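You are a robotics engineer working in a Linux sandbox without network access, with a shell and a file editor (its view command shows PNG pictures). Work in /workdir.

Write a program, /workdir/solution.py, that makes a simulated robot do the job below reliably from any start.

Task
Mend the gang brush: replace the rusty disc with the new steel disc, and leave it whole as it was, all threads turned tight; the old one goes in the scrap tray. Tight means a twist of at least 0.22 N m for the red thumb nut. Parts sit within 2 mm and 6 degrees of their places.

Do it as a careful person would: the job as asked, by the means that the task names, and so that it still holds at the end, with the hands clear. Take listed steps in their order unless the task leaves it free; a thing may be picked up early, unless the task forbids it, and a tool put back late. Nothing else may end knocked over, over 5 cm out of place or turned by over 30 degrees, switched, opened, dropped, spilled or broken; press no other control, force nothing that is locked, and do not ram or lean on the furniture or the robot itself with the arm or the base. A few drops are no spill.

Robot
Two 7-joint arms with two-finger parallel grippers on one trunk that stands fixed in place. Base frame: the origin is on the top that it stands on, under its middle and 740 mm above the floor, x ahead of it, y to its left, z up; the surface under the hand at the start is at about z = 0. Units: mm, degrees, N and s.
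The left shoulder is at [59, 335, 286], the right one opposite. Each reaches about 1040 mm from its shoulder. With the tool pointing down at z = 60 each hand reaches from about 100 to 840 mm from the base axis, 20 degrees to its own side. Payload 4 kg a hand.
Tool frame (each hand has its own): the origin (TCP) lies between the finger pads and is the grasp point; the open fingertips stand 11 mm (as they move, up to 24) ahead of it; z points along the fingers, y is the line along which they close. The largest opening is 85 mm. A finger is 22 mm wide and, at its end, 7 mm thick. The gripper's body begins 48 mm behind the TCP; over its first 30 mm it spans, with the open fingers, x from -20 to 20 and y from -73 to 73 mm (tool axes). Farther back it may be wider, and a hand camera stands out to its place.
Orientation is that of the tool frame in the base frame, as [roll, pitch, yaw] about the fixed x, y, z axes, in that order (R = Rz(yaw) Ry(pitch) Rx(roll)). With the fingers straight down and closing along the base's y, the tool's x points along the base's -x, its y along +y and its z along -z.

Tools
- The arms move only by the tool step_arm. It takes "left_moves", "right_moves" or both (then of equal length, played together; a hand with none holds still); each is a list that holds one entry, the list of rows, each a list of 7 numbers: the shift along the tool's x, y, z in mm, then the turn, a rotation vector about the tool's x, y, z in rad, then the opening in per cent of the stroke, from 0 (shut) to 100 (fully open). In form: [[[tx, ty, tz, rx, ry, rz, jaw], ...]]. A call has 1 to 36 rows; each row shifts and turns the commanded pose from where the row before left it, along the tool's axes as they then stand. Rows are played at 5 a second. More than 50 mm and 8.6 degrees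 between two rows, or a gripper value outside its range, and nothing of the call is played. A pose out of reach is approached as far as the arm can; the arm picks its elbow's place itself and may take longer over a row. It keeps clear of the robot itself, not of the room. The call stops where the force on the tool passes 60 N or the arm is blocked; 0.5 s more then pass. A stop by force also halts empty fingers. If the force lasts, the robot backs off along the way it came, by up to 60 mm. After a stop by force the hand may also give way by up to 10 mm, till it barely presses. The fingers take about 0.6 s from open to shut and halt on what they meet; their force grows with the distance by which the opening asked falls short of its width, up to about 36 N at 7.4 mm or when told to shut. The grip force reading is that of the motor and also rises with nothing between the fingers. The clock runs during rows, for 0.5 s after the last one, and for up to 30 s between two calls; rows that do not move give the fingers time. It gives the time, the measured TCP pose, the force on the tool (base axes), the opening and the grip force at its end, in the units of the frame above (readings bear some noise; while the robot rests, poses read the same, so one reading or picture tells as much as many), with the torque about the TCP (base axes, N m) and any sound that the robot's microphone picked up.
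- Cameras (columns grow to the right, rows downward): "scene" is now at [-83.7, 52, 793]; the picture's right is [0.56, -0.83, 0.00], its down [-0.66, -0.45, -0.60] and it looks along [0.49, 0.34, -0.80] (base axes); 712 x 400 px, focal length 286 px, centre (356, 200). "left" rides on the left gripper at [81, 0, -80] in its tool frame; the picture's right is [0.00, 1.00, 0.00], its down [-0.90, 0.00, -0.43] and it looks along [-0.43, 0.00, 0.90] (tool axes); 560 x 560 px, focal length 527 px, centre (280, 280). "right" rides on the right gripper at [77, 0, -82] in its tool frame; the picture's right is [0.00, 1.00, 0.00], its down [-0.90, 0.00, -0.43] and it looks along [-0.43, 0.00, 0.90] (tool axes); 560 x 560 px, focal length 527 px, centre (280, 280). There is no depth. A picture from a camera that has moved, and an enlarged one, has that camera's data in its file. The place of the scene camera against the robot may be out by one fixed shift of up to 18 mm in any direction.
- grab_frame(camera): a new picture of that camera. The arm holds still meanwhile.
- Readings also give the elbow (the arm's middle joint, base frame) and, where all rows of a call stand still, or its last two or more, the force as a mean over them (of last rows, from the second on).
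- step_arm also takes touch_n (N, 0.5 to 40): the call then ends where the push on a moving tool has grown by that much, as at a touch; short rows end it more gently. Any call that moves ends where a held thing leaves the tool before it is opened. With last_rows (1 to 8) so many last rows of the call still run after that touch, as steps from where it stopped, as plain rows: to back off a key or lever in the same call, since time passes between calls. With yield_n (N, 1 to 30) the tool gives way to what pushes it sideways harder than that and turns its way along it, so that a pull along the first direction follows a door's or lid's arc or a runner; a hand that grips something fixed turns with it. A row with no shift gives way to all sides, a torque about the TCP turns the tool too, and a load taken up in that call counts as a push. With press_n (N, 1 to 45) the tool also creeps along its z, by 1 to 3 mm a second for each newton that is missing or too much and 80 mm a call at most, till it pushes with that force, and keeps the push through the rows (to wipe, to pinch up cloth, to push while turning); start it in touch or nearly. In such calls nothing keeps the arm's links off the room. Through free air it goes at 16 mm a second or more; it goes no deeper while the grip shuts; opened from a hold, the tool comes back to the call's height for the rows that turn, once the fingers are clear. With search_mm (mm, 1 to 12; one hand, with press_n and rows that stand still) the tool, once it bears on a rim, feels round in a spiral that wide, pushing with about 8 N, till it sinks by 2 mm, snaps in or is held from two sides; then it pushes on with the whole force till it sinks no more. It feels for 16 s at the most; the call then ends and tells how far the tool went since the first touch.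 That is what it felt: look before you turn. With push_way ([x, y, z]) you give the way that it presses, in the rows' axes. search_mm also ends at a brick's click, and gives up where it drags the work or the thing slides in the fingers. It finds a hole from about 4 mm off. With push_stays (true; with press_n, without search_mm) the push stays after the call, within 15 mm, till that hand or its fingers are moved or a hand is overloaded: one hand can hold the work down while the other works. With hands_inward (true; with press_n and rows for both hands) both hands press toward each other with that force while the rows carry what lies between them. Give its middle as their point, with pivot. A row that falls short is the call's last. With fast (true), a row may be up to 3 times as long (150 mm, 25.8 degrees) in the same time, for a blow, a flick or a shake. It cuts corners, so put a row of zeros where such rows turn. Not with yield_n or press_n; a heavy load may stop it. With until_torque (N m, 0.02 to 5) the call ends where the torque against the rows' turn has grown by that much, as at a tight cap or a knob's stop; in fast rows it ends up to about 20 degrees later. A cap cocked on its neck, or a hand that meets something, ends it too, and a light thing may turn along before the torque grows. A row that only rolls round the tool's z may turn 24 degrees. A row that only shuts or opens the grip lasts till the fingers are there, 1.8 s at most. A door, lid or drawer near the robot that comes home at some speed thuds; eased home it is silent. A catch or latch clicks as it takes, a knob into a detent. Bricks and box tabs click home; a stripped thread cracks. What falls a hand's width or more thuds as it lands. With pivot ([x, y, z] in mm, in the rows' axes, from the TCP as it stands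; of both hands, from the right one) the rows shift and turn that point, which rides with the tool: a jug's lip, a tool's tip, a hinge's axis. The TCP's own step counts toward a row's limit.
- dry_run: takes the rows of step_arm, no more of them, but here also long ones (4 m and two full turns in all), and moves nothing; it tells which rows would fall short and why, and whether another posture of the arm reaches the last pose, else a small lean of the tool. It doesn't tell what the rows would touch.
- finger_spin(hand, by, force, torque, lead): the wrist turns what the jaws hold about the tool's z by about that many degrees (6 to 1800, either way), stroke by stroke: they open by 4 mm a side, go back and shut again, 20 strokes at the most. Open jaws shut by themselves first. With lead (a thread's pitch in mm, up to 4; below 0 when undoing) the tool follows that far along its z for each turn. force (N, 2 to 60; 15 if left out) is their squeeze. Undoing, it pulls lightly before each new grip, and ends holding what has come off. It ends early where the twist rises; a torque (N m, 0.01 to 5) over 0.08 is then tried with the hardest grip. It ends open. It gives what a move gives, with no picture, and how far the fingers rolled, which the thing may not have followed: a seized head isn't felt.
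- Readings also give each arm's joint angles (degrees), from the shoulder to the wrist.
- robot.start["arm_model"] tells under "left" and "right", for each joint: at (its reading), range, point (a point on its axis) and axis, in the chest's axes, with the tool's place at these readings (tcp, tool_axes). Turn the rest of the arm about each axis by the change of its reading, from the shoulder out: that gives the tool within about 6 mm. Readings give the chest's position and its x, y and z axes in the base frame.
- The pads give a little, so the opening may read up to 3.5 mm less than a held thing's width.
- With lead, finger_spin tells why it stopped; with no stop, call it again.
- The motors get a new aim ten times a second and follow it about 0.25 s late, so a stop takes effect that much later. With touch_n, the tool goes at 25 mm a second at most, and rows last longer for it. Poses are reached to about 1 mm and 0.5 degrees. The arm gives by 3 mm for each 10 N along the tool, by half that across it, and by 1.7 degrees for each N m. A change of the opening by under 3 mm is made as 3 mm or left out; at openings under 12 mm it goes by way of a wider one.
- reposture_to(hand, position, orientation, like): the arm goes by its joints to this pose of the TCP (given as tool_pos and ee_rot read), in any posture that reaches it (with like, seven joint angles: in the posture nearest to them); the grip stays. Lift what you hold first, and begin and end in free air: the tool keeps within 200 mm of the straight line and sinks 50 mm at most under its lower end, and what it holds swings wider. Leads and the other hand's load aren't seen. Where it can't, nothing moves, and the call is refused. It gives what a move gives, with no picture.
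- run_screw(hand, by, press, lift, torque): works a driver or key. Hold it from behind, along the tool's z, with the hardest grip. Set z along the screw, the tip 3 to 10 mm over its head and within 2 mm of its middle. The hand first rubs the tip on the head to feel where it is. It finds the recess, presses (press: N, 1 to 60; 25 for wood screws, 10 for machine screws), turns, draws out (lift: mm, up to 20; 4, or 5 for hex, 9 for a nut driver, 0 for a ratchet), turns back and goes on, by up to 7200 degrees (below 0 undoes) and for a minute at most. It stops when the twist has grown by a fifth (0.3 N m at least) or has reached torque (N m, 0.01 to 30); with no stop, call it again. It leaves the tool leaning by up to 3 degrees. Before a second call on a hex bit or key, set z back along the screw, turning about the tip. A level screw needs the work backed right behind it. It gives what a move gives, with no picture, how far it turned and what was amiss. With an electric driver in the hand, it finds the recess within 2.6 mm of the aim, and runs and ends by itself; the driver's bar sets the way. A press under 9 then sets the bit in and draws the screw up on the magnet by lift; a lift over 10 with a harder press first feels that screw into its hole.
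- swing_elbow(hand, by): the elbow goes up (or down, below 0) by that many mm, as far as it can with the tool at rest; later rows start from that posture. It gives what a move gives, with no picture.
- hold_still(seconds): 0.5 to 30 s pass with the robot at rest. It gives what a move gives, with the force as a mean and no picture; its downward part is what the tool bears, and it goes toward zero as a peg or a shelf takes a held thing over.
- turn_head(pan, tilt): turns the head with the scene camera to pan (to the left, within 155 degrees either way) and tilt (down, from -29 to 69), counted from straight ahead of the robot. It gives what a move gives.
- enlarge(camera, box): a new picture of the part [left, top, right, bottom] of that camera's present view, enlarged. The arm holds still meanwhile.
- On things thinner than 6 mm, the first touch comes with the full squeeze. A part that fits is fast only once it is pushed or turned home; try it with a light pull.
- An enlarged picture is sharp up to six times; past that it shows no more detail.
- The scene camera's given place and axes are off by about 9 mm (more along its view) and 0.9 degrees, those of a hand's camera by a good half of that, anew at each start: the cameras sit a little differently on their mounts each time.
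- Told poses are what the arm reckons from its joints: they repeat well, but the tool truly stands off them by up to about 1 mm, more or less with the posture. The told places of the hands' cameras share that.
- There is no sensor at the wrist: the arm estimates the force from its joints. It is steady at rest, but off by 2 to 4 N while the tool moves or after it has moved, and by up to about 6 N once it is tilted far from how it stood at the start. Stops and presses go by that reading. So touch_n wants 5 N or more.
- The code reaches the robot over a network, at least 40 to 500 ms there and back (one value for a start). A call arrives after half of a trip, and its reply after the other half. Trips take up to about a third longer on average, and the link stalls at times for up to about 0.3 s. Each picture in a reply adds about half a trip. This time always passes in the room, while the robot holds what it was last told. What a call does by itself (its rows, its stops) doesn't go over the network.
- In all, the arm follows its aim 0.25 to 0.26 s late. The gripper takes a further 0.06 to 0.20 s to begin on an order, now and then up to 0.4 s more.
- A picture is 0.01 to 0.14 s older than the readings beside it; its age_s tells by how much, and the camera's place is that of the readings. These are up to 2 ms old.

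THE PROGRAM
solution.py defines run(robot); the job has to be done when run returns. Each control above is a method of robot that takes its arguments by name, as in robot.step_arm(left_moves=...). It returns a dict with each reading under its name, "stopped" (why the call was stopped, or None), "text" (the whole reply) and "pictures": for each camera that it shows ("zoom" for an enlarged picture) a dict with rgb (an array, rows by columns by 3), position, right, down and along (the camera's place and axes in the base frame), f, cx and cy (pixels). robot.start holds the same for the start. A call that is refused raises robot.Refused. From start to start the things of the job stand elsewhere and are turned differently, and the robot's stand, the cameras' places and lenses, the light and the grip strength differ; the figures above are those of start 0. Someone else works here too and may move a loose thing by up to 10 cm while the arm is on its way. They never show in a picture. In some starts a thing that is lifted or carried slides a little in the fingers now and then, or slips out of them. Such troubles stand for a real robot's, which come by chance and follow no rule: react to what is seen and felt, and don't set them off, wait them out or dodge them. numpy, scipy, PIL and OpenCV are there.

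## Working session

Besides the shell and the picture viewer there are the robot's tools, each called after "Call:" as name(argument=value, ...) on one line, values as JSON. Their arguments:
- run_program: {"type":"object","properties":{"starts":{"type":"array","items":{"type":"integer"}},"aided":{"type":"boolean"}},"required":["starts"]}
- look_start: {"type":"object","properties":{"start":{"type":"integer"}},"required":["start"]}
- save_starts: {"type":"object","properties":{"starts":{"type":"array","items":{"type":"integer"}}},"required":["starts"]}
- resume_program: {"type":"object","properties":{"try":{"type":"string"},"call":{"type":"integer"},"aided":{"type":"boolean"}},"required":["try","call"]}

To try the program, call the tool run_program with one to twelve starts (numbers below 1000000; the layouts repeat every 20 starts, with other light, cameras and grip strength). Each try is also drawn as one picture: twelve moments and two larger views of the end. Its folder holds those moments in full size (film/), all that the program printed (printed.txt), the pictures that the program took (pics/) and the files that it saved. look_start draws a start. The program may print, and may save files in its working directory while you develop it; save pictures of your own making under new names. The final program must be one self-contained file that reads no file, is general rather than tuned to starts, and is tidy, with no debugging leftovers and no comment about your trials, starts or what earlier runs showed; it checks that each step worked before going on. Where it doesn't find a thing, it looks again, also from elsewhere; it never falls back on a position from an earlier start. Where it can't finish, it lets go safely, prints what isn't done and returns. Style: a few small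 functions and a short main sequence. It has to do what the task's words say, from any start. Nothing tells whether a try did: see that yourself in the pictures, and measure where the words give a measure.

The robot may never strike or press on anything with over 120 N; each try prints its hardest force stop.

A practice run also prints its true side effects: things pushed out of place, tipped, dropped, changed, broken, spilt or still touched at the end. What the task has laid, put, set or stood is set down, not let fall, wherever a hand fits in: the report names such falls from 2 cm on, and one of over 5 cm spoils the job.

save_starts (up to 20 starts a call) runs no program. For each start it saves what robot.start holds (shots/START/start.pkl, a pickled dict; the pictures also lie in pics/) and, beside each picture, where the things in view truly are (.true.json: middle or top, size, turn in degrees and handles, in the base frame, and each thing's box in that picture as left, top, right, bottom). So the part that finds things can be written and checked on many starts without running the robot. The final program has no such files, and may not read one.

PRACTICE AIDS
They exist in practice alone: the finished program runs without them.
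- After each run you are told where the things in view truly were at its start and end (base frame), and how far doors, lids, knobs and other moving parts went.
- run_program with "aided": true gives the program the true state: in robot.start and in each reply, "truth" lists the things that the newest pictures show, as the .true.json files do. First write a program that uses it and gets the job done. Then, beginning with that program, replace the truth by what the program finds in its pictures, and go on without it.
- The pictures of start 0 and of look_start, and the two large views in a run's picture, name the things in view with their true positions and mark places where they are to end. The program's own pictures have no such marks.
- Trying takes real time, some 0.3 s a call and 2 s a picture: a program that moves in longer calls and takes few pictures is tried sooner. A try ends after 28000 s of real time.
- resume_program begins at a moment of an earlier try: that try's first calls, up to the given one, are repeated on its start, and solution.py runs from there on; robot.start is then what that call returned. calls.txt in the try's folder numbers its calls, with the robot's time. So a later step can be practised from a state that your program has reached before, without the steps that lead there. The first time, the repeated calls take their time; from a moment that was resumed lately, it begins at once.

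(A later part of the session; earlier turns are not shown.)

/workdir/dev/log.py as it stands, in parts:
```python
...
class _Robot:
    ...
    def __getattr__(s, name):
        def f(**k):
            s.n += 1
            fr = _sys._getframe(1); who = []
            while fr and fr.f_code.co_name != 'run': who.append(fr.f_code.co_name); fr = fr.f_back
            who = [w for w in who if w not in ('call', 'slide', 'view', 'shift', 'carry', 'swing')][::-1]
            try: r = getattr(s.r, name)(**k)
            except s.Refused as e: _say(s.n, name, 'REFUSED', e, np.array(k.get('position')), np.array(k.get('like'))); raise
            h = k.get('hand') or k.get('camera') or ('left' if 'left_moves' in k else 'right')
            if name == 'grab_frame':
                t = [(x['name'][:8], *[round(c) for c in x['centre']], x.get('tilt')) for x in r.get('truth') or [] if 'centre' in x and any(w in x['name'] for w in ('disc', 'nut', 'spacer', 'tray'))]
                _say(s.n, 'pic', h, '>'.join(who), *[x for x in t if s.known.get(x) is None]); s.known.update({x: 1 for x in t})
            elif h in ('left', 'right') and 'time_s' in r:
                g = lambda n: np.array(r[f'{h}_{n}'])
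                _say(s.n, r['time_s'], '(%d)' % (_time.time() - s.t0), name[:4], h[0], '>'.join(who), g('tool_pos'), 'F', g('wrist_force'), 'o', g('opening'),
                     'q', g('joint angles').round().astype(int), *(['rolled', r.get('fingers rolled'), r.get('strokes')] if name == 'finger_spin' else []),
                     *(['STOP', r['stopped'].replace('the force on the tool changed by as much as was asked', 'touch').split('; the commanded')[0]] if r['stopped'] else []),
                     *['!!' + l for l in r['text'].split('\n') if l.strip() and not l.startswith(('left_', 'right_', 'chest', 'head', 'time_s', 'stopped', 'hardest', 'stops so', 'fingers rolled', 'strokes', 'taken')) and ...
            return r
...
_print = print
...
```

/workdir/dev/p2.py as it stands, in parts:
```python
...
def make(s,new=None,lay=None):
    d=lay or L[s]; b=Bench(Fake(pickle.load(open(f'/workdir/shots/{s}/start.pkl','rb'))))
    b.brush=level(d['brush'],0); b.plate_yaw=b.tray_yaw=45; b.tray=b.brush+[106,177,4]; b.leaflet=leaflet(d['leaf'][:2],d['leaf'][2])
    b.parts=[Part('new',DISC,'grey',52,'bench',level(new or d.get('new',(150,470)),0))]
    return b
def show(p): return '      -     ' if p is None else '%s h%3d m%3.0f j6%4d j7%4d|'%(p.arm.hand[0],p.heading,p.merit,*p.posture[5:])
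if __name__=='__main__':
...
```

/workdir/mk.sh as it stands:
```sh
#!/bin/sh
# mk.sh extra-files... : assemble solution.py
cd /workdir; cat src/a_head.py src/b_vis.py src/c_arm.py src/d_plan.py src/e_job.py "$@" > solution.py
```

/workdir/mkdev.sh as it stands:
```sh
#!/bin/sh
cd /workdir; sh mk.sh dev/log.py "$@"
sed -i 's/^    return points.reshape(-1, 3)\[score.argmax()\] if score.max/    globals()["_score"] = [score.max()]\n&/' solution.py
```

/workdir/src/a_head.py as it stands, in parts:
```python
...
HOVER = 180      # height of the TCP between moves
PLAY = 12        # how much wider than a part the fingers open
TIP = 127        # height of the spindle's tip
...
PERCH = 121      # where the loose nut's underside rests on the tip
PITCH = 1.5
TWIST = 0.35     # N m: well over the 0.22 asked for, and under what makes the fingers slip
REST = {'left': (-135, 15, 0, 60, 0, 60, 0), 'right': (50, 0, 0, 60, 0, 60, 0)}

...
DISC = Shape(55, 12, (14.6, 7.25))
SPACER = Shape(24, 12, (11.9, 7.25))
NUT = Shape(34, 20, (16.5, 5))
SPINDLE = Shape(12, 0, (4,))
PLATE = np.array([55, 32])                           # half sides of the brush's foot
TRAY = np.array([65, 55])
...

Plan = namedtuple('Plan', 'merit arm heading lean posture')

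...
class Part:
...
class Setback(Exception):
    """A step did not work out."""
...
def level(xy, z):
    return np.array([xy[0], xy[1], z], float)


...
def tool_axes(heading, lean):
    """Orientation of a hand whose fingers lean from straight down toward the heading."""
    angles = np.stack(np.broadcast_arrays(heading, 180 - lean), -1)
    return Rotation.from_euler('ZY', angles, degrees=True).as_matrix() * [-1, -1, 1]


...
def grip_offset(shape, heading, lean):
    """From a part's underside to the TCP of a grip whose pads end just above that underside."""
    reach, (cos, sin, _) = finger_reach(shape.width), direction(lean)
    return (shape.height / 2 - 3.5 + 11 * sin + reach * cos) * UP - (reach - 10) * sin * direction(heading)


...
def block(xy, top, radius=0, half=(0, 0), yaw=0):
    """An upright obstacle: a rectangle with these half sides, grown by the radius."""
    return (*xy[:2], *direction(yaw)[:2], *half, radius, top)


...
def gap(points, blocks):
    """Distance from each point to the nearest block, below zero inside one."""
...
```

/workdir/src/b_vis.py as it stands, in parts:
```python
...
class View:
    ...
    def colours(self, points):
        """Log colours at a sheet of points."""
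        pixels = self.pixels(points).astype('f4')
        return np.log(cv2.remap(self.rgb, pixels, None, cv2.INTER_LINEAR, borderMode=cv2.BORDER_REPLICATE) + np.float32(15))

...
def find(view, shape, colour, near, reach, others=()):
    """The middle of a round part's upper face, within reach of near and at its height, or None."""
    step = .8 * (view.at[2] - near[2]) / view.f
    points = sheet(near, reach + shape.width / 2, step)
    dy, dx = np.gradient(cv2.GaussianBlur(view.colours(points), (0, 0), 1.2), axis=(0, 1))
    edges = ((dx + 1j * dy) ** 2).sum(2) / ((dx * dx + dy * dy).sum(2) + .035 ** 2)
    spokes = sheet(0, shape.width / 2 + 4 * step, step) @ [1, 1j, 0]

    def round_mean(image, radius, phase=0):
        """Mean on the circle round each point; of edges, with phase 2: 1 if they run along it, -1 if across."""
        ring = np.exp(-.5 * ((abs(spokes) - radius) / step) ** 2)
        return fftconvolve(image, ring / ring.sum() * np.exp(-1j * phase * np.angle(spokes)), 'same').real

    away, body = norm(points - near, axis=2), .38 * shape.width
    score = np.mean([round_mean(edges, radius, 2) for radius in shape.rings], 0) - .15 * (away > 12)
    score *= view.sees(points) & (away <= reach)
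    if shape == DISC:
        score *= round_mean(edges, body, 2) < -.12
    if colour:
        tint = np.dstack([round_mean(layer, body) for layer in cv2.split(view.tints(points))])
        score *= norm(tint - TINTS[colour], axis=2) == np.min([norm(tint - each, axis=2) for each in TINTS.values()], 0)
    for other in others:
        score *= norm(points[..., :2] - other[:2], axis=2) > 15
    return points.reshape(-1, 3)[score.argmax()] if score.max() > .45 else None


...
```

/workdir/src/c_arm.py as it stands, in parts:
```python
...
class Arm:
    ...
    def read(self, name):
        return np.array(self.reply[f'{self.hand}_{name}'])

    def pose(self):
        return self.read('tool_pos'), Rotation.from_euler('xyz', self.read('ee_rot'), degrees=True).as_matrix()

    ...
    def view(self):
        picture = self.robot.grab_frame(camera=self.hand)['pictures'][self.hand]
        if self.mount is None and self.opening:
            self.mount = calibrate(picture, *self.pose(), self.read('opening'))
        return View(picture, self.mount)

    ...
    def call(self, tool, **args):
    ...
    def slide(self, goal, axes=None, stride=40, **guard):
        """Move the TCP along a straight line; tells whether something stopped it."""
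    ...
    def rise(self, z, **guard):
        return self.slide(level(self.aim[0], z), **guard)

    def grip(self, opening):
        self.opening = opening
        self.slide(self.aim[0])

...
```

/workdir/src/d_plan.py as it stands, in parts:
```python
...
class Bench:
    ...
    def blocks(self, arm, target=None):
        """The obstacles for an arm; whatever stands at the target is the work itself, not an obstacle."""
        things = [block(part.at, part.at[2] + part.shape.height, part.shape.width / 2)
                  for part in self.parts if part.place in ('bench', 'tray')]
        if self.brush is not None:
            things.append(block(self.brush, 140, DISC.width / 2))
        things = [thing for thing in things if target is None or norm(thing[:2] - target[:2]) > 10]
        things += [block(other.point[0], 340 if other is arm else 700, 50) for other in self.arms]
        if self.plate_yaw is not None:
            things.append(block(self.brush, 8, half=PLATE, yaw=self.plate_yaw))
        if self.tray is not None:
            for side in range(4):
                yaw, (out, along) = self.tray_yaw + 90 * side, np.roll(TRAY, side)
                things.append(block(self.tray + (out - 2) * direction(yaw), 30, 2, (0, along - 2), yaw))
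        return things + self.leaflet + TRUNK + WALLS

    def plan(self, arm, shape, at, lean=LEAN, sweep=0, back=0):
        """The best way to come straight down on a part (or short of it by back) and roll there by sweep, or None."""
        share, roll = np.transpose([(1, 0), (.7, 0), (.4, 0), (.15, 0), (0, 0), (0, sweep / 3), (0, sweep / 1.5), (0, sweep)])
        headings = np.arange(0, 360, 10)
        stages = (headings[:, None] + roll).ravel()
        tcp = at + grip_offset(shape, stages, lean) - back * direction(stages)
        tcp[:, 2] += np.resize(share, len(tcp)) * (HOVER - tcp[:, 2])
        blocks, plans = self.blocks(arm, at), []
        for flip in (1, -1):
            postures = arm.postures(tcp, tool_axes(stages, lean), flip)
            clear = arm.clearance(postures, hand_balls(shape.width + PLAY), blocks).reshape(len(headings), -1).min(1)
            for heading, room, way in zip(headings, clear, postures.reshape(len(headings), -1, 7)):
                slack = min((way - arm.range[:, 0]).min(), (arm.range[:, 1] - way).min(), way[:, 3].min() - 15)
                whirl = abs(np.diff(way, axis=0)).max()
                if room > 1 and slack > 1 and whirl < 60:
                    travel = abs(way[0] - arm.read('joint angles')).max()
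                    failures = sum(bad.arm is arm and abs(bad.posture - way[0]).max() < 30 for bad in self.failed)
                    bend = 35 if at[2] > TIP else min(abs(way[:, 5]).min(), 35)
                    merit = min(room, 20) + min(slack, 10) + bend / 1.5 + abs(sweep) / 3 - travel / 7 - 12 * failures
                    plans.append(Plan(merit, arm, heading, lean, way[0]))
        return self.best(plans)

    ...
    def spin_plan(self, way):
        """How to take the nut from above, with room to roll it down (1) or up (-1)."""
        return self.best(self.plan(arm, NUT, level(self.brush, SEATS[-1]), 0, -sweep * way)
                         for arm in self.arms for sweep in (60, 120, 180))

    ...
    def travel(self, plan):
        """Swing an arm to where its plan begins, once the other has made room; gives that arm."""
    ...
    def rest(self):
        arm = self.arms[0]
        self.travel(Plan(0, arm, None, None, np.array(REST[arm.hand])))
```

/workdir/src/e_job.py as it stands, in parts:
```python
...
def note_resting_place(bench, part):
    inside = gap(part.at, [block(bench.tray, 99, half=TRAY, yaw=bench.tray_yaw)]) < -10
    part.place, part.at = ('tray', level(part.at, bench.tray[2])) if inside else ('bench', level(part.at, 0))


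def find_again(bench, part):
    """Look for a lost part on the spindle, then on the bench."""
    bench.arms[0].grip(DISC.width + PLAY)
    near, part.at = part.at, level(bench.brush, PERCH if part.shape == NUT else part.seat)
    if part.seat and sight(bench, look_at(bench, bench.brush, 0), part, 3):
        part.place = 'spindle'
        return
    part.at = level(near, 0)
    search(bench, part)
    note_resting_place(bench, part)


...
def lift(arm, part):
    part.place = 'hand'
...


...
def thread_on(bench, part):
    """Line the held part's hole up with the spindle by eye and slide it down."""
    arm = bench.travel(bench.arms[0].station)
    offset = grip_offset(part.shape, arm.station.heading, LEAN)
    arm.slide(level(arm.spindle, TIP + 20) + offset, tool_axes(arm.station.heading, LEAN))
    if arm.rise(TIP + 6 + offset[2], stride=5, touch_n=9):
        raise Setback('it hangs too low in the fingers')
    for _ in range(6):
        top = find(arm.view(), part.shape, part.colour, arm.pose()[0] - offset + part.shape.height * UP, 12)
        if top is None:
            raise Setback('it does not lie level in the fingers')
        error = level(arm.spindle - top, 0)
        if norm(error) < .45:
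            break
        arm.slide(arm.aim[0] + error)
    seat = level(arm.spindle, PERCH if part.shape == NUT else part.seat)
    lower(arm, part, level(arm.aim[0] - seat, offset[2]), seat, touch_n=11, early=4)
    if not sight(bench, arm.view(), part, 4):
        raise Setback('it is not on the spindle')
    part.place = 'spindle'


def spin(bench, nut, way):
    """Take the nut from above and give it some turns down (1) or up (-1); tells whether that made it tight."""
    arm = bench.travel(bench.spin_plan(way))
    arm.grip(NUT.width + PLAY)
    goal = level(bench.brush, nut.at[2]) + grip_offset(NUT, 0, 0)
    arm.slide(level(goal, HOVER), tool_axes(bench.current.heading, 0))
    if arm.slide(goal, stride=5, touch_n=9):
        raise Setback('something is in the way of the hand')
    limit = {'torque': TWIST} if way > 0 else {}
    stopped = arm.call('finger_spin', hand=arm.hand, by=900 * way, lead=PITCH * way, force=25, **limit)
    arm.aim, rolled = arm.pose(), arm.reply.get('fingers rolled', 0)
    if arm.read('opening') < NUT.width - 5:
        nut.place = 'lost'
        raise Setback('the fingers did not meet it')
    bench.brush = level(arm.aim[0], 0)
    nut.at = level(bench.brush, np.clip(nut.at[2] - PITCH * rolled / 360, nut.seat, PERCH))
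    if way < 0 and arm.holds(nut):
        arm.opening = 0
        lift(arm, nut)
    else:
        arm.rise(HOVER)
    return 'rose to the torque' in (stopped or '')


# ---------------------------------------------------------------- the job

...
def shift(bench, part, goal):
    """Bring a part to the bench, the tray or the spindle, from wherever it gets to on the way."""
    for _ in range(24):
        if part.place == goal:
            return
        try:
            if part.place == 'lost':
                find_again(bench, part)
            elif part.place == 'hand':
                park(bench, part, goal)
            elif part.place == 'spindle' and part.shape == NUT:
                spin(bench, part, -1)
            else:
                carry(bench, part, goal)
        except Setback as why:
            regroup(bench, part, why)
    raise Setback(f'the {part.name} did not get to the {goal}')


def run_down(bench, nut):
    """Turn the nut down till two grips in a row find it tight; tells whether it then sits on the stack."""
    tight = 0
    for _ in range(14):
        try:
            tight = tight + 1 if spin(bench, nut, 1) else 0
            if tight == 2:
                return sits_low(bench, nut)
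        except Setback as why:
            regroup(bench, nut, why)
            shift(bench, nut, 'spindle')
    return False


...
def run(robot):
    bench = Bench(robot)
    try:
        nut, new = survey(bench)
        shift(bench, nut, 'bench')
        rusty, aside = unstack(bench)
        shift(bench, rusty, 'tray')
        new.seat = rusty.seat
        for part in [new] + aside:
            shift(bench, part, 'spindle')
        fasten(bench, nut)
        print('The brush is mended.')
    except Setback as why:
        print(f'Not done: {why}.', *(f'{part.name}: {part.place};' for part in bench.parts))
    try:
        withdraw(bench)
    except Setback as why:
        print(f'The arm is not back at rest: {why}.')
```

```bash
cd /workdir && python - <<'EOF'
def sub(p, *pairs):
    s=open(p).read()
    for a,b in pairs:
        assert a in s, (p,a)
        s=s.replace(a,b)
    open(p,'w').write(s)
sub('src/a_head.py', ("Plan = namedtuple('Plan', 'merit arm heading lean posture')", "Plan = namedtuple('Plan', 'arm posture heading lean sweep merit', defaults=[0, 0, 0, 0])"))
sub('src/b_vis.py',
 ("""    dy, dx = np.gradient(cv2.GaussianBlur(view.colours(points), (0, 0), 1.2), axis=(0, 1))
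""","""    colours = cv2.GaussianBlur(view.colours(points), (0, 0), 1.2)
    dy, dx = np.gradient(colours, axis=(0, 1))
"""),
 ("""    if shape == DISC:
        score *= round_mean(edges, body, 2) < -.12
""","""    if shape == DISC:      # its bristles run outward
        score *= round_mean(edges, body, 2) < -.12
    if shape == SPACER:    # it is black, unlike a disc's hub
        score *= round_mean(colours.mean(2), body) < np.log(.7 * np.median(view.rgb.max(2)))
"""))
sub('src/d_plan.py',
 ("""            things.append(block(self.brush, 140, DISC.width / 2))
""","""            stack = min((part.seat for part in self.parts if part.seat and part.place != 'spindle'), default=140)
            things += [block(self.brush, stack, DISC.width / 2), block(self.brush, TIP + 5, SPINDLE.width)]
"""),
 ("""        things += [block(other.point[0], 340 if other is arm else 700, 50) for other in self.arms]
""","""        for other in self.arms:
            things += [block(other.point[0], 340 if other is arm else 700, 50), block(other.point[0], 215, 56)]
"""),
 ("plans.append(Plan(merit, arm, heading, lean, way[0]))","plans.append(Plan(arm, way[0], heading, lean, sweep, merit))"),
 ("for sweep in (60, 120, 180))","for sweep in (70, 100, 130, 160))"),
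 ("self.travel(Plan(0, arm, None, None, np.array(REST[arm.hand])))","self.travel(Plan(arm, np.array(REST[arm.hand])))"))
sub('dev/p2.py',("'%s h%3d m%3.0f j6%4d j7%4d|'%(p.arm.hand[0],p.heading,p.merit,*p.posture[5:])","'%s%3d%+4d m%2.0f %3d %4d|'%(p.arm.hand[0],p.heading,p.sweep,p.merit,*p.posture[5:])"),("'      -     '","'        -            |'"),("Part('new',DISC,'grey',52,","Part('new',DISC,'grey',None,"))
EOF
sh mk.sh; cd dev; python p2.py
```

```text
 0 [255. 354.] off l 20+160 m81  46  -12| on l 90-160 m90  46  -82| sta r 50  +0 m26 -27  107| l270  +0 m30 -66  -21| tray r 80  +0 m13  49   15| l160  +0 m33  86 -153| new         -            | l270  +0 m14 -68  -13| 1.28
 1 [184. 283.] off r300+160 m61  77 -138| on r100-160 m83  77   21| sta r170  +0 m48  89  114| l100  +0 m31 -69   12| tray r120  +0 m29  64   69| l140  +0 m27  73 -155| new r180  +0 m47  82  131| l180  +0 m28 -70  -17| 0.80
 2 [325. 424.] off l 20+160 m86  47    0| on l120-160 m99  47 -100| sta r120  +0 m45  64   75| l110  +0 m46  66 -149| tray         -            | l140  +0 m32  82 -137| new r140  +0 m47  68   89| l140  +0 m29 -68   14| 1.00
 3 [325. 424.] off l 20+160 m87  47    0| on l110-160 m100  47  -90| sta r110  +0 m44  51   70| l110  +0 m47  66 -149| tray         -            | l140  +0 m33  82 -137| new r 60  +0 m16  49  -26| l180  +0 m45  85 -160| 1.10
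 4 [184. 283.] off r300+160 m60  77 -138| on r100-160 m83  77   21| sta r170  +0 m48  89  114| l100  +0 m31 -69   12| tray r120  +0 m29  64   69| l140  +0 m32  73 -155| new r170  +0 m33  77  126| l 80  +0 m27 -74   11| 0.51
 5 [113. 212.] off r170 +70 m56  65   85| on r 50-130 m61  65  -34| sta r190  +0 m49  92  129| l170  +0 m28 -70  -11| tray r140  +0 m34  71   90| l140  +0 m16 -71   15| new r120  +0 m10  24  116| l 10  +0 m30 -70   14| 0.51
 6 [184. 283.] off r300+160 m60  77 -138| on r100-160 m83  77   21| sta r170  +0 m48  89  114| l220  +0 m28 -69  -12| tray r120  +0 m29  64   69| l140  +0 m30  73 -155| new r 90  +0 m-5  -5  -44|         -            | 0.49
 7 [184. 283.] off r300+160 m61  77 -138| on r100-160 m83  77   21| sta r170  +0 m48  89  114| l100  +0 m30 -69   12| tray r120  +0 m30  64   69| l140  +0 m31  73 -155| new r120  +0 m17  23  103| l 20  +0 m18 -70    6| 0.57
 8 [184. 283.] off r300+160 m61  77 -138| on r100-160 m84  77   21| sta r170  +0 m48  89  114| l100  +0 m30 -69   12| tray r120  +0 m30  64   69| l140  +0 m33  73 -155| new r210  +0 m49  90  151| l200  +0 m32 -62  -31| 0.49
 9 [184. 283.] off r300+160 m60  77 -138| on r100-160 m83  77   21| sta r170  +0 m48  89  114| l100  +0 m30 -69   12| tray r120  +0 m29  64   69| l140  +0 m30  73 -155| new r190  +0 m47  86  132| l190  +0 m22 -65  -18| 0.53
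10 [255. 354.] off l 20+160 m81  46  -12| on l 90-160 m90  46  -82| sta r140  +0 m47  71   95| l130  +0 m41  73 -163| tray r 80  +0 m13  49   15| l140  +0 m33  77 -146| new         -            | l280  +0 m25 -69  -12| 0.51
11 [219. 318.] off r 40+160 m75  85  -36| on r140-160 m97  85   63| sta r160  +0 m48  87  106| l130  +0 m37  73 -168| tray r100  +0 m25  50   48| l140  +0 m36  75 -150| new r200  +0 m49  92  140| l190  +0 m31 -66  -21| 0.50
12 [396. 495.] off l 30+160 m86  51   -3| on l190-160 m101  51 -163| sta r 90  +0 m40  51   37| l170  +0 m48  94 -160| tray         -            | l140  +0 m33  91 -126| new r150  +0 m48  79   97| l140  +0 m30 -71   12| 0.43
13 [255. 354.] off l 20+160 m80  46  -13| on l100-160 m91  46  -93| sta r110  +0 m44  39   82| l110  +0 m40  68 -159| tray r 80  +0 m13  49   15| l140  +0 m35  77 -146| new         -            | l180  +0 m29  79 -166| 0.42
14 [184. 283.] off r300+160 m60  77 -138| on r100-160 m83  77   21| sta r180  +0 m44 101  116| l220  +0 m29 -69  -12| tray r110  +0 m26  51   63| l140  +0 m32  73 -155| new r 90  +0 m-8  -6  -30|         -            | 0.46
15 [148. 247.] off r270+160 m39  70 -171| on r 70-160 m62  70  -11| sta r180  +0 m48  91  122| l 80  +0 m29 -69   11| tray r130  +0 m33  67   81| l140  +0 m26  72 -159| new r180  +0 m48  72  130| l160  +0 m30 -68  -19| 0.44
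16 [255. 354.] off l 20+160 m79  46  -12| on l110-160 m92  46 -102| sta r140  +0 m47  71   95| l120  +0 m41  71 -161| tray r 80  +0 m13  49   15| l140  +0 m33  77 -146| new r130  +0 m43  39  109| l130  +0 m18 -71   -4| 0.42
17 [255. 354.] off l 20+160 m80  46  -12| on l120-160 m93  46 -112| sta r150  +0 m31  84   97| l270  +0 m31 -66  -21| tray r 80  +0 m13  49   15| l140  +0 m35  77 -146| new         -            | l270  +0 m29 -70  -12| 0.43
18 [325. 424.] off l 20+160 m87  47    0| on l130-160 m101  47 -110| sta r110  +0 m45  51   70| l110  +0 m48  66 -149| tray         -            | l110  +0 m30  62 -128| new r130  +0 m47  56   89| l130  +0 m31 -69   15| 0.42
19 [184. 283.] off r300+160 m60  77 -138| on r100-160 m83  77   21| sta r180  +0 m48 101  116| l220  +0 m29 -69  -12| tray r110  +0 m28  51   63| l140  +0 m31  73 -155| new r190  +0 m31  88  131| l180  +0 m 8 -67  -15| 0.45
```

```bash
cd /workdir && cat > dev/ed.py <<'EOF'
def sub(p, *pairs):
    p='/workdir/'+p; s=open(p).read()
    for a,b in pairs:
        assert a in s, (p,a)
        s=s.replace(a,b)
    open(p,'w').write(s)
EOF
cd dev; python - <<'EOF'
from ed import sub
sub('src/d_plan.py',
("""        share, roll = np.transpose([(1, 0), (.7, 0), (.4, 0), (.15, 0), (0, 0), (0, sweep / 3), (0, sweep / 1.5), (0, sweep)])
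""","""        rolls = np.linspace(0, sweep, abs(sweep) // 10 + 1)
        share, roll = np.transpose([(1, 0), (.7, 0), (.4, 0), (.15, 0)] + [(0, roll) for roll in rolls])
"""))
sub('src/e_job.py',
("""    if part.seat and sight""","""    if part.seat and sight"""),
("""    inside = gap(part.at, [block(bench.tray, 99, half=TRAY, yaw=bench.tray_yaw)]) < -10
    part.place, part.at = ('tray', level(part.at, bench.tray[2])) if inside else ('bench', level(part.at, 0))
""","""    in_tray = gap(part.at, [block(bench.tray, 99, half=TRAY, yaw=bench.tray_yaw)]) < -10
    on_foot = gap(part.at, [block(bench.brush, 99, half=PLATE, yaw=bench.plate_yaw)]) < 0
    part.place, part.at = 'tray' if in_tray else 'bench', level(part.at, bench.tray[2] if in_tray else 8 * on_foot)
"""),
("""        if norm(error) < .45:
            break
        arm.slide(arm.aim[0] + error)
""","""        if norm(error) < .6:
            break
        arm.slide(arm.aim[0] + .75 * error)
"""))
s=open('/workdir/src/e_job.py').read()
a=s.index('def spin('); b=s.index('# ---------------------------------------------------------------- the job')
s=s[:a]+'''def stroke(bench, nut, way):
    """Take the nut from above and turn it down (1) or up (-1) as far as the wrist has room; tells what stopped it."""
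    plan = bench.spin_plan(way)
    arm = bench.travel(plan)
    arm.grip(NUT.width + PLAY)
    goal = level(bench.brush, nut.at[2]) + grip_offset(NUT, 0, 0)
    arm.slide(level(goal, HOVER), tool_axes(plan.heading, 0))
    if arm.slide(goal, stride=5, touch_n=9):
        raise Setback('something is in the way of the hand')
    room = abs(arm.reply.get(f"{arm.hand} joints allow a turn about the tool's z of", (360, 360))[way < 0]) - 20
    if room < 30:
        raise Setback('the wrist has no room to roll')
    limit = {'torque': TWIST} if way > 0 else {}
    stopped = arm.call('finger_spin', hand=arm.hand, by=way * min(abs(plan.sweep), room), lead=way * PITCH, force=25, **limit)
    arm.aim, rolled = arm.pose(), arm.reply.get('fingers rolled', 0)
    if arm.read('opening') < NUT.width - 5:
        nut.place = 'lost'
        raise Setback('the fingers did not meet it')
    bench.brush = level(arm.aim[0], 0)
    nut.at = level(bench.brush, np.clip(nut.at[2] - PITCH * rolled / 360, nut.seat, PERCH))
    if 'come off' in (stopped or ''):
        arm.opening = 0
        lift(arm, nut)
    else:
        arm.grip(NUT.width + PLAY)
        arm.rise(HOVER)
    return stopped or ''


def unscrew(bench, nut):
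    for _ in range(STROKES):
        if 'come off' in stroke(bench, nut, -1):
            return
    raise Setback('it does not come off')


'''+s[b:]
open('/workdir/src/e_job.py','w').write(s)
sub('src/e_job.py',
("                spin(bench, part, -1)\n","                unscrew(bench, part)\n"),
("""    for _ in range(14):
        try:
            tight = tight + 1 if spin(bench, nut, 1) else 0
""","""    for _ in range(STROKES):
        try:
            tight = tight + 1 if 'rose to the torque' in stroke(bench, nut, 1) else 0
"""))
sub('src/a_head.py',("PITCH = 1.5\n","PITCH = 1.5\nSTROKES = 50     # more than the whole thread takes\n"))
EOF
cd ..; sh mk.sh; cd dev; python p2.py | cut -c1-75 | sed -n '1,3p;6p;12,13p;16p'
cat > post.py <<'EOF'

_withdraw = withdraw
def withdraw(bench):
    nut = bench.parts[0]
    if nut.place == 'spindle':
        arm = bench.travel(bench.spin_plan(-1))
        arm.grip(NUT.width + PLAY)
        goal = level(bench.brush, nut.seat) + grip_offset(NUT, 0, 0)
        arm.slide(level(goal, HOVER), tool_axes(bench.current.heading, 0))
        arm.slide(goal, stride=5, touch_n=9)
        def yaw(): return [x['yaw'] for x in bench.robot.grab_frame(camera=arm.hand)['truth'] if 'nut' in x['name']]
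        out = ['end', yaw()]
        arm.call('finger_spin', hand=arm.hand, by=-60, lead=-PITCH, force=30); out += ['loose', yaw()]
        for t in (.22, .35):
            arm.call('finger_spin', hand=arm.hand, by=70 if t < .3 else 30, lead=PITCH, force=25, torque=t); out += [t, yaw()]
        _print('nut yaw', *out)
        arm.aim = arm.pose(); arm.grip(NUT.width + PLAY); arm.rise(HOVER)
    _withdraw(bench)
EOF
cd ..; sh mkdev.sh dev/post.py && python -c "import solution" && rm -f log.txt
```

```text
 0 [255. 354.] off l 20+160 m81  46  -12| on l 90-160 m90  46  -82| sta r 5
 1 [184. 283.] off r310+160 m56  77 -128| on r110-160 m79  77   31| sta r17
 2 [325. 424.] off l 20+160 m86  47    0| on l120-160 m99  47 -100| sta r12
 5 [113. 212.] off r180 +70 m55  65   95| on r 70-130 m59  65  -14| sta r19
11 [219. 318.] off r340+160 m74  85  -96| on r140-160 m97  85   63| sta r16
12 [396. 495.] off l 30+160 m86  51   -3| on l190-160 m101  51 -163| sta r 
15 [148. 247.] off r280+100 m26  70 -161| on r 20-100 m41  70  -61| sta r18
```

```bash
cd /workdir/dev; python - <<'EOF'
from ed import sub
sub('src/d_plan.py',("""            stack = min((part.seat for part in self.parts if part.seat and part.place != 'spindle'), default=140)
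""","""            stack = min((part.seat for part in self.parts if part.seat and part.place in ('bench', 'hand')), default=140)
"""))
sub('src/e_job.py',("        new.seat = rusty.seat\n","        new.seat, rusty.seat = rusty.seat, None\n"))
sub('dev/log.py',("""'spin', 'carry'""" if False else "'shift', 'carry', 'swing')","'shift', 'carry', 'swing', 'unscrew', 'fasten', 'run_down')"))
EOF
cd ..; sh mkdev.sh dev/post.py && python -c "import solution" && rm -f log.txt
```

```text
(no output)
```

Call:
run_program(starts=[15,25,22,13,4,11], aided=true)

```text
start 15: the program ran to its end; ended at 152 s after 73 calls; force stops 0; side effects: none; picture: runs/024_start15/film.png
truly, at the start (base frame, mm): steel disc middle [44.0, 140.0, 6.0], turned 71.0 degrees; brass disc middle [148.0, 247.0, 82.0], turned -135.0 degrees; steel disc middle [148.0, 247.0, 106.0], turned -135.0 degrees; red thumb nut middle [148.0, 247.0, 122.0], turned -135.0 degrees; rusty disc middle [148.0, 247.0, 58.0], turned -135.0 degrees; scrap top [255.0, 424.0, 4.0], turned -135.0 degrees; leaflet middle [340.0, 6.0, 133.0], turned -136.0 degrees; brass impeller middle [523.0, 523.0, 9.0], turned -135.0 degrees; seal carton middle [438.0, 608.0, 10.0], turned -51.0 degrees; scrap tray middle [255.0, 424.0, 15.0], turned -135.0 degrees
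truly, at the end (base frame, mm): steel disc middle [44.0, 140.0, 6.0], turned 71.0 degrees; brass disc middle [148.0, 247.0, 82.0], turned -135.0 degrees; steel disc middle [148.0, 247.0, 106.0], turned -135.0 degrees; red thumb nut middle [148.0, 247.0, 123.0], turned 65.0 degrees; rusty disc middle [148.0, 247.0, 58.0], turned -135.0 degrees; scrap tray middle [255.0, 424.0, 15.0], turned -135.0 degrees; leaflet middle [340.0, 6.0, 133.0], turned -136.0 degrees
nut: no arm gets there
nut: no arm gets there
nut: no arm gets there
nut: no arm gets there
nut: no arm gets there
nut: no arm gets there
nut: no arm gets there
nut: no arm gets there
nut: no arm gets there
nut: no arm gets there
nut: no arm gets there
nut: no arm gets there
nut: no arm gets there
nut: no arm gets there
nut: no arm gets there
nut: no arm gets there
nut: no arm gets there
nut: no arm gets there
nut: no arm gets there
nut: no arm gets there
nut: no arm gets there
nut: no arm gets there
nut: no arm gets there
nut: no arm gets there
Not done: the nut did not get to the bench. nut: spindle; new disc: bench;
The arm is not back at rest: no arm gets there.

start 25: the program ran to its end; ended at 1342 s after 565 calls; force stops 0; side effects: none; picture: runs/024_start25/film.png
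truly, at the start (base frame, mm): steel disc middle [14.0, 186.0, 6.0], turned -57.0 degrees; brass disc middle [113.0, 212.0, 82.0], turned -135.0 degrees; steel disc middle [113.0, 212.0, 106.0], turned -135.0 degrees; red thumb nut middle [113.0, 212.0, 122.0], turned -135.0 degrees; rusty disc middle [113.0, 212.0, 58.0], turned -135.0 degrees; scrap top [219.0, 389.0, 4.0], turned -135.0 degrees; leaflet middle [337.0, -5.0, 133.0], turned -136.0 degrees; brass impeller middle [488.0, 488.0, 9.0], turned -135.0 degrees; seal carton middle [403.0, 573.0, 10.0], turned -51.0 degrees; brown mailer right inner wall middle [508.0, 632.0, 2.0], turned to 0.0 degrees (shut 90.0, open 0.0); scrap tray middle [219.0, 389.0, 15.0], turned -135.0 degrees; brown mailer right wall top middle [532.0, 656.0, 2.0], turned to 0.0 degrees (shut 90.0, open 0.0); brown mailer right outer wall middle [556.0, 681.0, 2.0], turned to -0.0 degrees (shut 90.0, open 0.0); brown mailer right back ear middle [625.0, 627.0, 2.0], turned to 0.0 degrees (shut 90.0, open 0.0); brown mailer right lid wing middle [694.0, 571.0, 2.0], turned to 0.0 degrees (shut 90.0, open 0.0); brown mailer right front ear middle [502.0, 749.0, 2.0], turned to -0.0 degrees (shut 90.0, open 0.0)
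truly, at the end (base frame, mm): steel disc middle [113.0, 212.0, 58.0], turned -57.0 degrees; brass disc middle [113.0, 212.0, 82.0], turned -135.0 degrees; steel disc middle [113.0, 212.0, 106.0], turned -135.0 degrees; red thumb nut middle [113.0, 212.0, 122.0], turned -142.0 degrees; rusty disc middle [220.0, 388.0, 10.0], turned -135.0 degrees; scrap top [219.0, 389.0, 4.0], turned -135.0 degrees
truly, parts that move: brown mailer right inner wall turns from 90 (shut) to 0 (open) degrees: 0 at the start, 0 to 0 on the way, 0 at the end; brown mailer right wall top turns from 90 (shut) to 0 (open) degrees: 0 at the start, 0 to 0 on the way, 0 at the end; brown mailer right outer wall turns from 90 (shut) to 0 (open) degrees: -0 at the start, -0 to -0 on the way, -0 at the end; brown mailer right back ear turns from 90 (shut) to 0 (open) degrees: 0 at the start, 0 to 0 on the way, 0 at the end; brown mailer right lid wing turns from 90 (shut) to 0 (open) degrees: 0 at the start, 0 to 0 on the way, 0 at the end; brown mailer right front ear turns from 90 (shut) to 0 (open) degrees: -0 at the start, -0 to -0 on the way, -0 at the end
The brush is mended.
nut yaw end [-148.0] loose [-85.0] 0.22 [-132.0] 0.35 [-142.0]

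start 22: the program ran to its end; ended at 1380 s after 580 calls; force stops 0; side effects: none; picture: runs/024_start22/film.png
truly, at the start (base frame, mm): steel disc middle [187.0, 400.0, 6.0], turned 102.0 degrees; brass disc middle [325.0, 424.0, 82.0], turned -135.0 degrees; steel disc middle [325.0, 424.0, 106.0], turned -135.0 degrees; red thumb nut middle [325.0, 424.0, 122.0], turned -135.0 degrees; rusty disc middle [325.0, 424.0, 58.0], turned -135.0 degrees; scrap top [431.0, 601.0, 4.0], turned -135.0 degrees; scrap tray middle [431.0, 601.0, 15.0], turned -135.0 degrees; leaflet middle [587.0, 259.0, 133.0], turned -119.0 degrees
truly, at the end (base frame, mm): steel disc middle [326.0, 424.0, 58.0], turned -38.0 degrees; brass disc middle [326.0, 424.0, 82.0], turned 41.0 degrees; steel disc middle [325.0, 425.0, 106.0], turned -134.0 degrees; red thumb nut middle [325.0, 424.0, 122.0], turned -95.0 degrees; rusty disc middle [430.0, 603.0, 10.0], turned -124.0 degrees; scrap top [431.0, 601.0, 4.0], turned -135.0 degrees
truly, parts that move: brown mailer right inner wall turns from 90 (shut) to 0 (open) degrees: 0 at the start, 0 to 0 on the way, 0 at the end; brown mailer right outer wall turns from 90 (shut) to 0 (open) degrees: -0 at the start, -0 to -0 on the way, -0 at the end; brown mailer right back ear turns from 90 (shut) to 0 (open) degrees: 0 at the start, 0 to 0 on the way, 0 at the end
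rusty disc: the fingers do not hold it
brass disc: it is not where it was
The brush is mended.
nut yaw end [-103.0] loose [-57.0] 0.22 [-87.0] 0.35 [-95.0]

start 13: the program ran to its end; ended at 1469 s after 656 calls; force stops 0; side effects: none; picture: runs/024_start13/film.png
truly, at the start (base frame, mm): steel disc middle [236.0, 475.0, 6.0], turned 19.0 degrees; brass disc middle [255.0, 354.0, 82.0], turned -135.0 degrees; steel disc middle [255.0, 354.0, 106.0], turned -135.0 degrees; red thumb nut middle [255.0, 354.0, 122.0], turned -135.0 degrees; rusty disc middle [255.0, 354.0, 58.0], turned -135.0 degrees; scrap top [361.0, 530.0, 4.0], turned -135.0 degrees; leaflet middle [467.0, 225.0, 133.0], turned -134.0 degrees; scrap tray middle [361.0, 530.0, 15.0], turned -135.0 degrees; brass impeller middle [629.0, 629.0, 9.0], turned -135.0 degrees; seal carton middle [544.0, 714.0, 10.0], turned -51.0 degrees
truly, at the end (base frame, mm): steel disc middle [255.0, 354.0, 58.0], turned -50.0 degrees; brass disc middle [254.0, 354.0, 82.0], turned -136.0 degrees; steel disc middle [254.0, 354.0, 106.0], turned -140.0 degrees; red thumb nut middle [255.0, 354.0, 122.0], turned 104.0 degrees; rusty disc middle [357.0, 527.0, 10.0], turned -105.0 degrees; scrap top [361.0, 530.0, 4.0], turned -135.0 degrees
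truly, parts that move: brown mailer right inner wall turns from 90 (shut) to 0 (open) degrees: 0 at the start, 0 to 0 on the way, 0 at the end; brown mailer right outer wall turns from 90 (shut) to 0 (open) degrees: -0 at the start, -0 to -0 on the way, -0 at the end; brown mailer right front ear turns from 90 (shut) to 0 (open) degrees: -0 at the start, -0 to -0 on the way, -0 at the end; brown mailer right back ear turns from 90 (shut) to 0 (open) degrees: 0 at the start, 0 to 0 on the way, 0 at the end; brown mailer right lid wing turns from 90 (shut) to 0 (open) degrees: 0 at the start, 0 to 0 on the way, 0 at the end
grey spacer: it is not where it was
nut: the fingers do not hold it
The brush is mended.
nut yaw end [101.0] loose [164.0] 0.22 [113.0] 0.35 [104.0]

start 4: the program ran to its end; ended at 10132 s after 4437 calls; force stops 0; side effects: none; picture: runs/024_start4/film.png
truly, at the start (base frame, mm): steel disc middle [147.0, 184.0, 6.0], turned 48.0 degrees; brass disc middle [184.0, 283.0, 82.0], turned -135.0 degrees; steel disc middle [184.0, 283.0, 106.0], turned -135.0 degrees; red thumb nut middle [184.0, 283.0, 122.0], turned -135.0 degrees; rusty disc middle [184.0, 283.0, 58.0], turned -135.0 degrees; scrap top [290.0, 460.0, 4.0], turned -135.0 degrees; leaflet middle [448.0, 94.0, 133.0], turned -116.0 degrees; seal carton middle [474.0, 643.0, 10.0], turned -51.0 degrees; brass impeller middle [559.0, 559.0, 9.0], turned -135.0 degrees; scrap tray middle [290.0, 460.0, 15.0], turned -135.0 degrees; brown mailer right inner wall middle [578.0, 703.0, 2.0], turned to 0.0 degrees (shut 90.0, open 0.0); brown mailer right wall top middle [603.0, 727.0, 2.0], turned to 0.0 degrees (shut 90.0, open 0.0)
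truly, at the end (base frame, mm): steel disc middle [184.0, 283.0, 58.0], turned 48.0 degrees; brass disc middle [184.0, 283.0, 82.0], turned -135.0 degrees; steel disc middle [184.0, 283.0, 106.0], turned -136.0 degrees; red thumb nut middle [100.0, 298.0, 10.0], turned 148.0 degrees; rusty disc middle [288.0, 459.0, 10.0], turned -146.0 degrees; scrap top [290.0, 460.0, 4.0], turned -135.0 degrees
truly, parts that move: brown mailer right inner wall turns from 90 (shut) to 0 (open) degrees: 0 at the start, 0 to 0 on the way, 0 at the end; brown mailer right wall top turns from 90 (shut) to 0 (open) degrees: 0 at the start, 0 to 0 on the way, 0 at the end; brown mailer right outer wall turns from 90 (shut) to 0 (open) degrees: -0 at the start, -0 to -0 on the way, -0 at the end; brown mailer right back ear turns from 90 (shut) to 0 (open) degrees: 0 at the start, 0 to 0 on the way, 0 at the end; brown mailer right front ear turns from 90 (shut) to 0 (open) degrees: -0 at the start, -0 to -0 on the way, -0 at the end; brown mailer right lid wing turns from 90 (shut) to 0 (open) degrees: 0 at the start, 0 to 0 on the way, 0 at the end; brown mailer front wall turns from 90 (shut) to 0 (open) degrees: 0 at the start, 0 to 0 on the way, 0 at the end; brown mailer back wall turns from 90 (shut) to 0 (open) degrees: -0 at the start, -0 to -0 on the way, -0 at the end
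rusty disc: the fingers do not hold it
nut: the fingers do not hold it
nut: stopped (right hand): the held thing left the tool; the commanded pose is now the measured one
nut: the nut is nowhere to be seen
nut: the nut is nowhere to be seen
nut: the nut is nowhere to be seen
nut: the nut is nowhere to be seen
nut: the nut is nowhere to be seen
nut: the nut is nowhere to be seen
nut: the nut is nowhere to be seen
nut: the nut is nowhere to be seen
nut: the nut is nowhere to be seen
nut: the nut is nowhere to be seen
nut: the nut is nowhere to be seen
nut: the nut is nowhere to be seen
nut: the nut is nowhere to be seen
nut: the nut is nowhere to be seen
nut: the nut is nowhere to be seen
nut: the nut is nowhere to be seen
nut: the nut is nowhere to be seen
nut: the nut is nowhere to be seen
nut: the nut is nowhere to be seen
nut: the nut is nowhere to be seen
nut: the nut is nowhere to be seen
Not done: the nut did not get to the spindle. nut: lost; new disc: spindle; grey disc: spindle; grey spacer: spindle; brass disc: spindle; grey spacer: spindle; rusty disc: tray;

start 11: the program ran to its end; ended at 1290 s after 561 calls; force stops 0; side effects: none; picture: runs/024_start11/film.png
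truly, at the start (base frame, mm): steel disc middle [117.0, 142.0, 6.0], turned 110.0 degrees; brass disc middle [219.0, 318.0, 82.0], turned -135.0 degrees; steel disc middle [219.0, 318.0, 106.0], turned -135.0 degrees; red thumb nut middle [219.0, 318.0, 122.0], turned -135.0 degrees; rusty disc middle [219.0, 318.0, 58.0], turned -135.0 degrees; scrap top [325.0, 495.0, 4.0], turned -135.0 degrees; leaflet middle [448.0, 150.0, 133.0], turned -134.0 degrees; scrap tray middle [325.0, 495.0, 15.0], turned -135.0 degrees
truly, at the end (base frame, mm): steel disc middle [219.0, 318.0, 58.0], turned 50.0 degrees; brass disc middle [219.0, 318.0, 82.0], turned -130.0 degrees; steel disc middle [219.0, 318.0, 106.0], turned -134.0 degrees; red thumb nut middle [219.0, 318.0, 122.0], turned -107.0 degrees; rusty disc middle [322.0, 496.0, 10.0], turned 165.0 degrees; scrap top [325.0, 495.0, 4.0], turned -135.0 degrees
truly, parts that move: brown mailer right inner wall turns from 90 (shut) to 0 (open) degrees: 0 at the start, 0 to 0 on the way, 0 at the end; brown mailer right wall top turns from 90 (shut) to 0 (open) degrees: 0 at the start, 0 to 0 on the way, 0 at the end
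The brush is mended.
nut yaw end [-111.0] loose [-67.0] 0.22 [-97.0] 0.35 [-107.0]
```

```bash
cd /workdir; grep -n "#####" runs/024_start4/log.txt | head -4; grep -B16 -A22 "nut: stopped" runs/024_start4/log.txt | cut -c1-175; grep -B3 -A8 "nut: the fingers" runs/024_start4/log.txt | cut -c1-175
```

```text
284:##### rusty disc: the fingers do not hold it
467:##### nut: the fingers do not hold it
493:##### nut: stopped (right hand): the held thing left the tool; the commanded pose is now the measured one
789:##### nut: the nut is nowhere to be seen
410 859.2 (1152) repo r find_again>search>look_at>travel [268.1 182.1 179.9] F [0.1 1.4 0.2] o 67.5 q [ 50  28  -3 112 -69  29 107]
411 pic right find_again>search>look_at
      find 34 red [268.  187.6  20. ] 10 -> [0.  0.8] 0.92
412 860.6 (1155) repo r take>travel [268.7 181.7 179.8] F [-0.2  1.1 -0.5] o 67.5 q [ 51  28  -1 112 -70  30 108]
413 861.9 (1156) step r take>grip [268.7 181.7 179.8] F [-0.3  1.2 -0.5] o 46.5 q [ 51  28  -1 112 -70  30 108]
414 862.9 (1157) step r take [268.9 179.9 179.7] F [-0.9  1.3 -0.3] o 46.5 q [ 51  28  -1 112 -70  30 108]
415 pic right take
      find 34 red [268.  188.4  20. ] 130 -> [ 0.  -0.4] 0.91
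416 865.5 (1161) step r take [269.1 180.4  75.6] F [-0.5  1.2  1.5] o 46.5 q [  50   41   -3  116 -101   27  144]
417 pic right take
      find 34 red [268. 188.  20.] 15 -> [0.2 0.7] 0.90
418 866.9 (1164) step r take [269.4 181.1  76.2] F [0.4 0.8 0. ] o 46.5 q [  50   41   -3  116 -101   27  144]
419 869.6 (1166) step r take [269.3 180.5  31. ] F [ 0.3  1.  -0.4] o 46.5 q [  52   48    0  116 -112   31  156]
420 871.4 (1169) step r take>grip [269.4 180.5  31. ] F [ 0.5  1.4 -0.3] o 32.8 q [  52   48    0  116 -112   31  156]
421 874.1 (1174) step r take>lift>rise [269.5 180.1 180.8] F [ 0.3  1.3 -0.8] o 32.8 q [ 53  28   1 112 -71  31 108]
422 876.4 (1178) repo r thread_on>travel [185.4 278.3 181. ] F [-0.3  0.4 -0.2] o 0.0 q [ 62  37  -1  94 -56  40  99] STOP stopped (right hand): the held thing left the tool !
##### nut: stopped (right hand): the held thing left the tool; the commanded pose is now the measured one
423 877.7 (1180) step r regroup>grip [185.5 278.1 181.4] F [-0.4  0.4 -0.1] o 46.5 q [ 62  37  -1  94 -56  40  99]
424 878.7 (1181) step r regroup>rise [185.5 278.1 181.3] F [-0.4  0.3 -0.1] o 46.5 q [ 62  37  -1  94 -56  40  99]
425 880.0 (1182) step r find_again>grip [185.5 278.1 181.5] F [-0.3  0.3 -0.1] o 67.5 q [ 62  37  -1  94 -56  40  99]
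426 881.1 (1184) repo r find_again>look_at>travel [186.2 277.6 180.6] F [ 0.   0.8 -0.4] o 67.5 q [ 62  37  -1  94 -56  40  99]
427 pic right find_again>look_at ('red thum', 108, 297, 18, 139)
      find 34 red [184.1 282.4 141. ] 3 -> None -0.00
428 883.3 (1187) repo r find_again>search>look_at>travel [242.8 178.9 180.6] F [0.1 1.1 0.5] o 67.5 q [ 48  32  -3 104 -57  44 113]
429 pic right find_again>search>look_at ('red thum', 108, 297, 18, 138)
      find 34 red [190. 270.  20.] 170 -> [-78.9  24.6] 0.53
430 887.3 (1195) repo r find_again>search>look_at>travel [186.9 265.9 180.8] F [ 1.1  1.  -0.5] o 67.5 q [ 68  31   1 106 -70  21  94]
431 pic right find_again>search>look_at
      find 34 red [170. 370.  20.] 170 -> [-58.5 -76.6] 0.51
432 890.7 (1200) repo r find_again>search>look_at>travel [142.3 198.5 180.8] F [ 0.3  1.  -0.3] o 67.5 q [ 61  28  -3 112 -66  34 112]
433 pic right find_again>search>look_at
      find 34 red [ 90. 290.  20.] 170 -> [23.   5.2] 0.48
434 894.2 (1208) repo r find_again>search>look_at>travel [289.4 183.8 180.2] F [0.4 0.5 0.1] o 67.5 q [ 53  27  -1 114 -78  22 107]
435 pic right find_again>search>look_at
      find 34 red [290. 290.  20.] 170 -> None 0.11
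436 898.0 (1214) repo r find_again>search>look_at>travel [205.6  71.2 180.3] F [ 0.   0.5 -0.7] o 67.5 q [ 42  19  -4 129 -73  36 128]
437 pic right find_again>search>look_at
      find 34 red [170. 170.  20.] 170 -> None 0.32
438 901.1 (1220) repo r find_again>search>look_at>travel [288.2  86.  179.8] F [-0.5  1.7 -0.1] o 67.5 q [ 39  23  -1 122 -72  36 121]
400 844.6 (1133) step r take [270.8 181.2  31.4] F [-0.3  0.3  0.2] o 45.5 q [  51   48   -1  116 -113   31  157]
401 845.9 (1135) step r take>grip [270.8 181.1  31.5] F [0.1 0.2 0.3] o 32.8 q [  51   48   -1  116 -113   31  157]
402 847.5 (1138) step r take>lift>rise [271.8 181.4  91.1] F [ 0.2  1.2 -0.3] o 0.0 q [ 49  39  -4 116 -98  27 140] STOP stopped in row 5 (right hand): the held thing left the
##### nut: the fingers do not hold it
403 848.8 (1140) step r regroup>grip [272.  181.4  91. ] F [ 0.4  2.  -0.7] o 46.5 q [ 49  39  -4 116 -97  27 140]
404 850.1 (1141) step r regroup>rise [271.9 180.3 180.2] F [-0.5 -0.2 -0.2] o 46.5 q [ 51  28   0 112 -71  30 109]
405 851.5 (1142) step r find_again>grip [271.7 180.7 180. ] F [-0.4 -0.6 -0.3] o 67.5 q [ 51  28   0 112 -71  30 109]
406 853.3 (1144) repo r find_again>look_at>travel [185.1 277.6 179.6] F [ 0.4  1.1 -0.4] o 67.5 q [ 65  34   0 100 -62  31  95]
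407 pic right find_again>look_at ('red thum', 269, 190, 10, 0)
      find 34 red [184.1 282.4 141. ] 3 -> None -0.00
408 855.9 (1147) repo r find_again>search>look_at>travel [287.3  86.2 180.1] F [-0.6  1.7 -0.9] o 67.5 q [ 38  23  -2 122 -71  35 121]
409 pic right find_again>search>look_at
```

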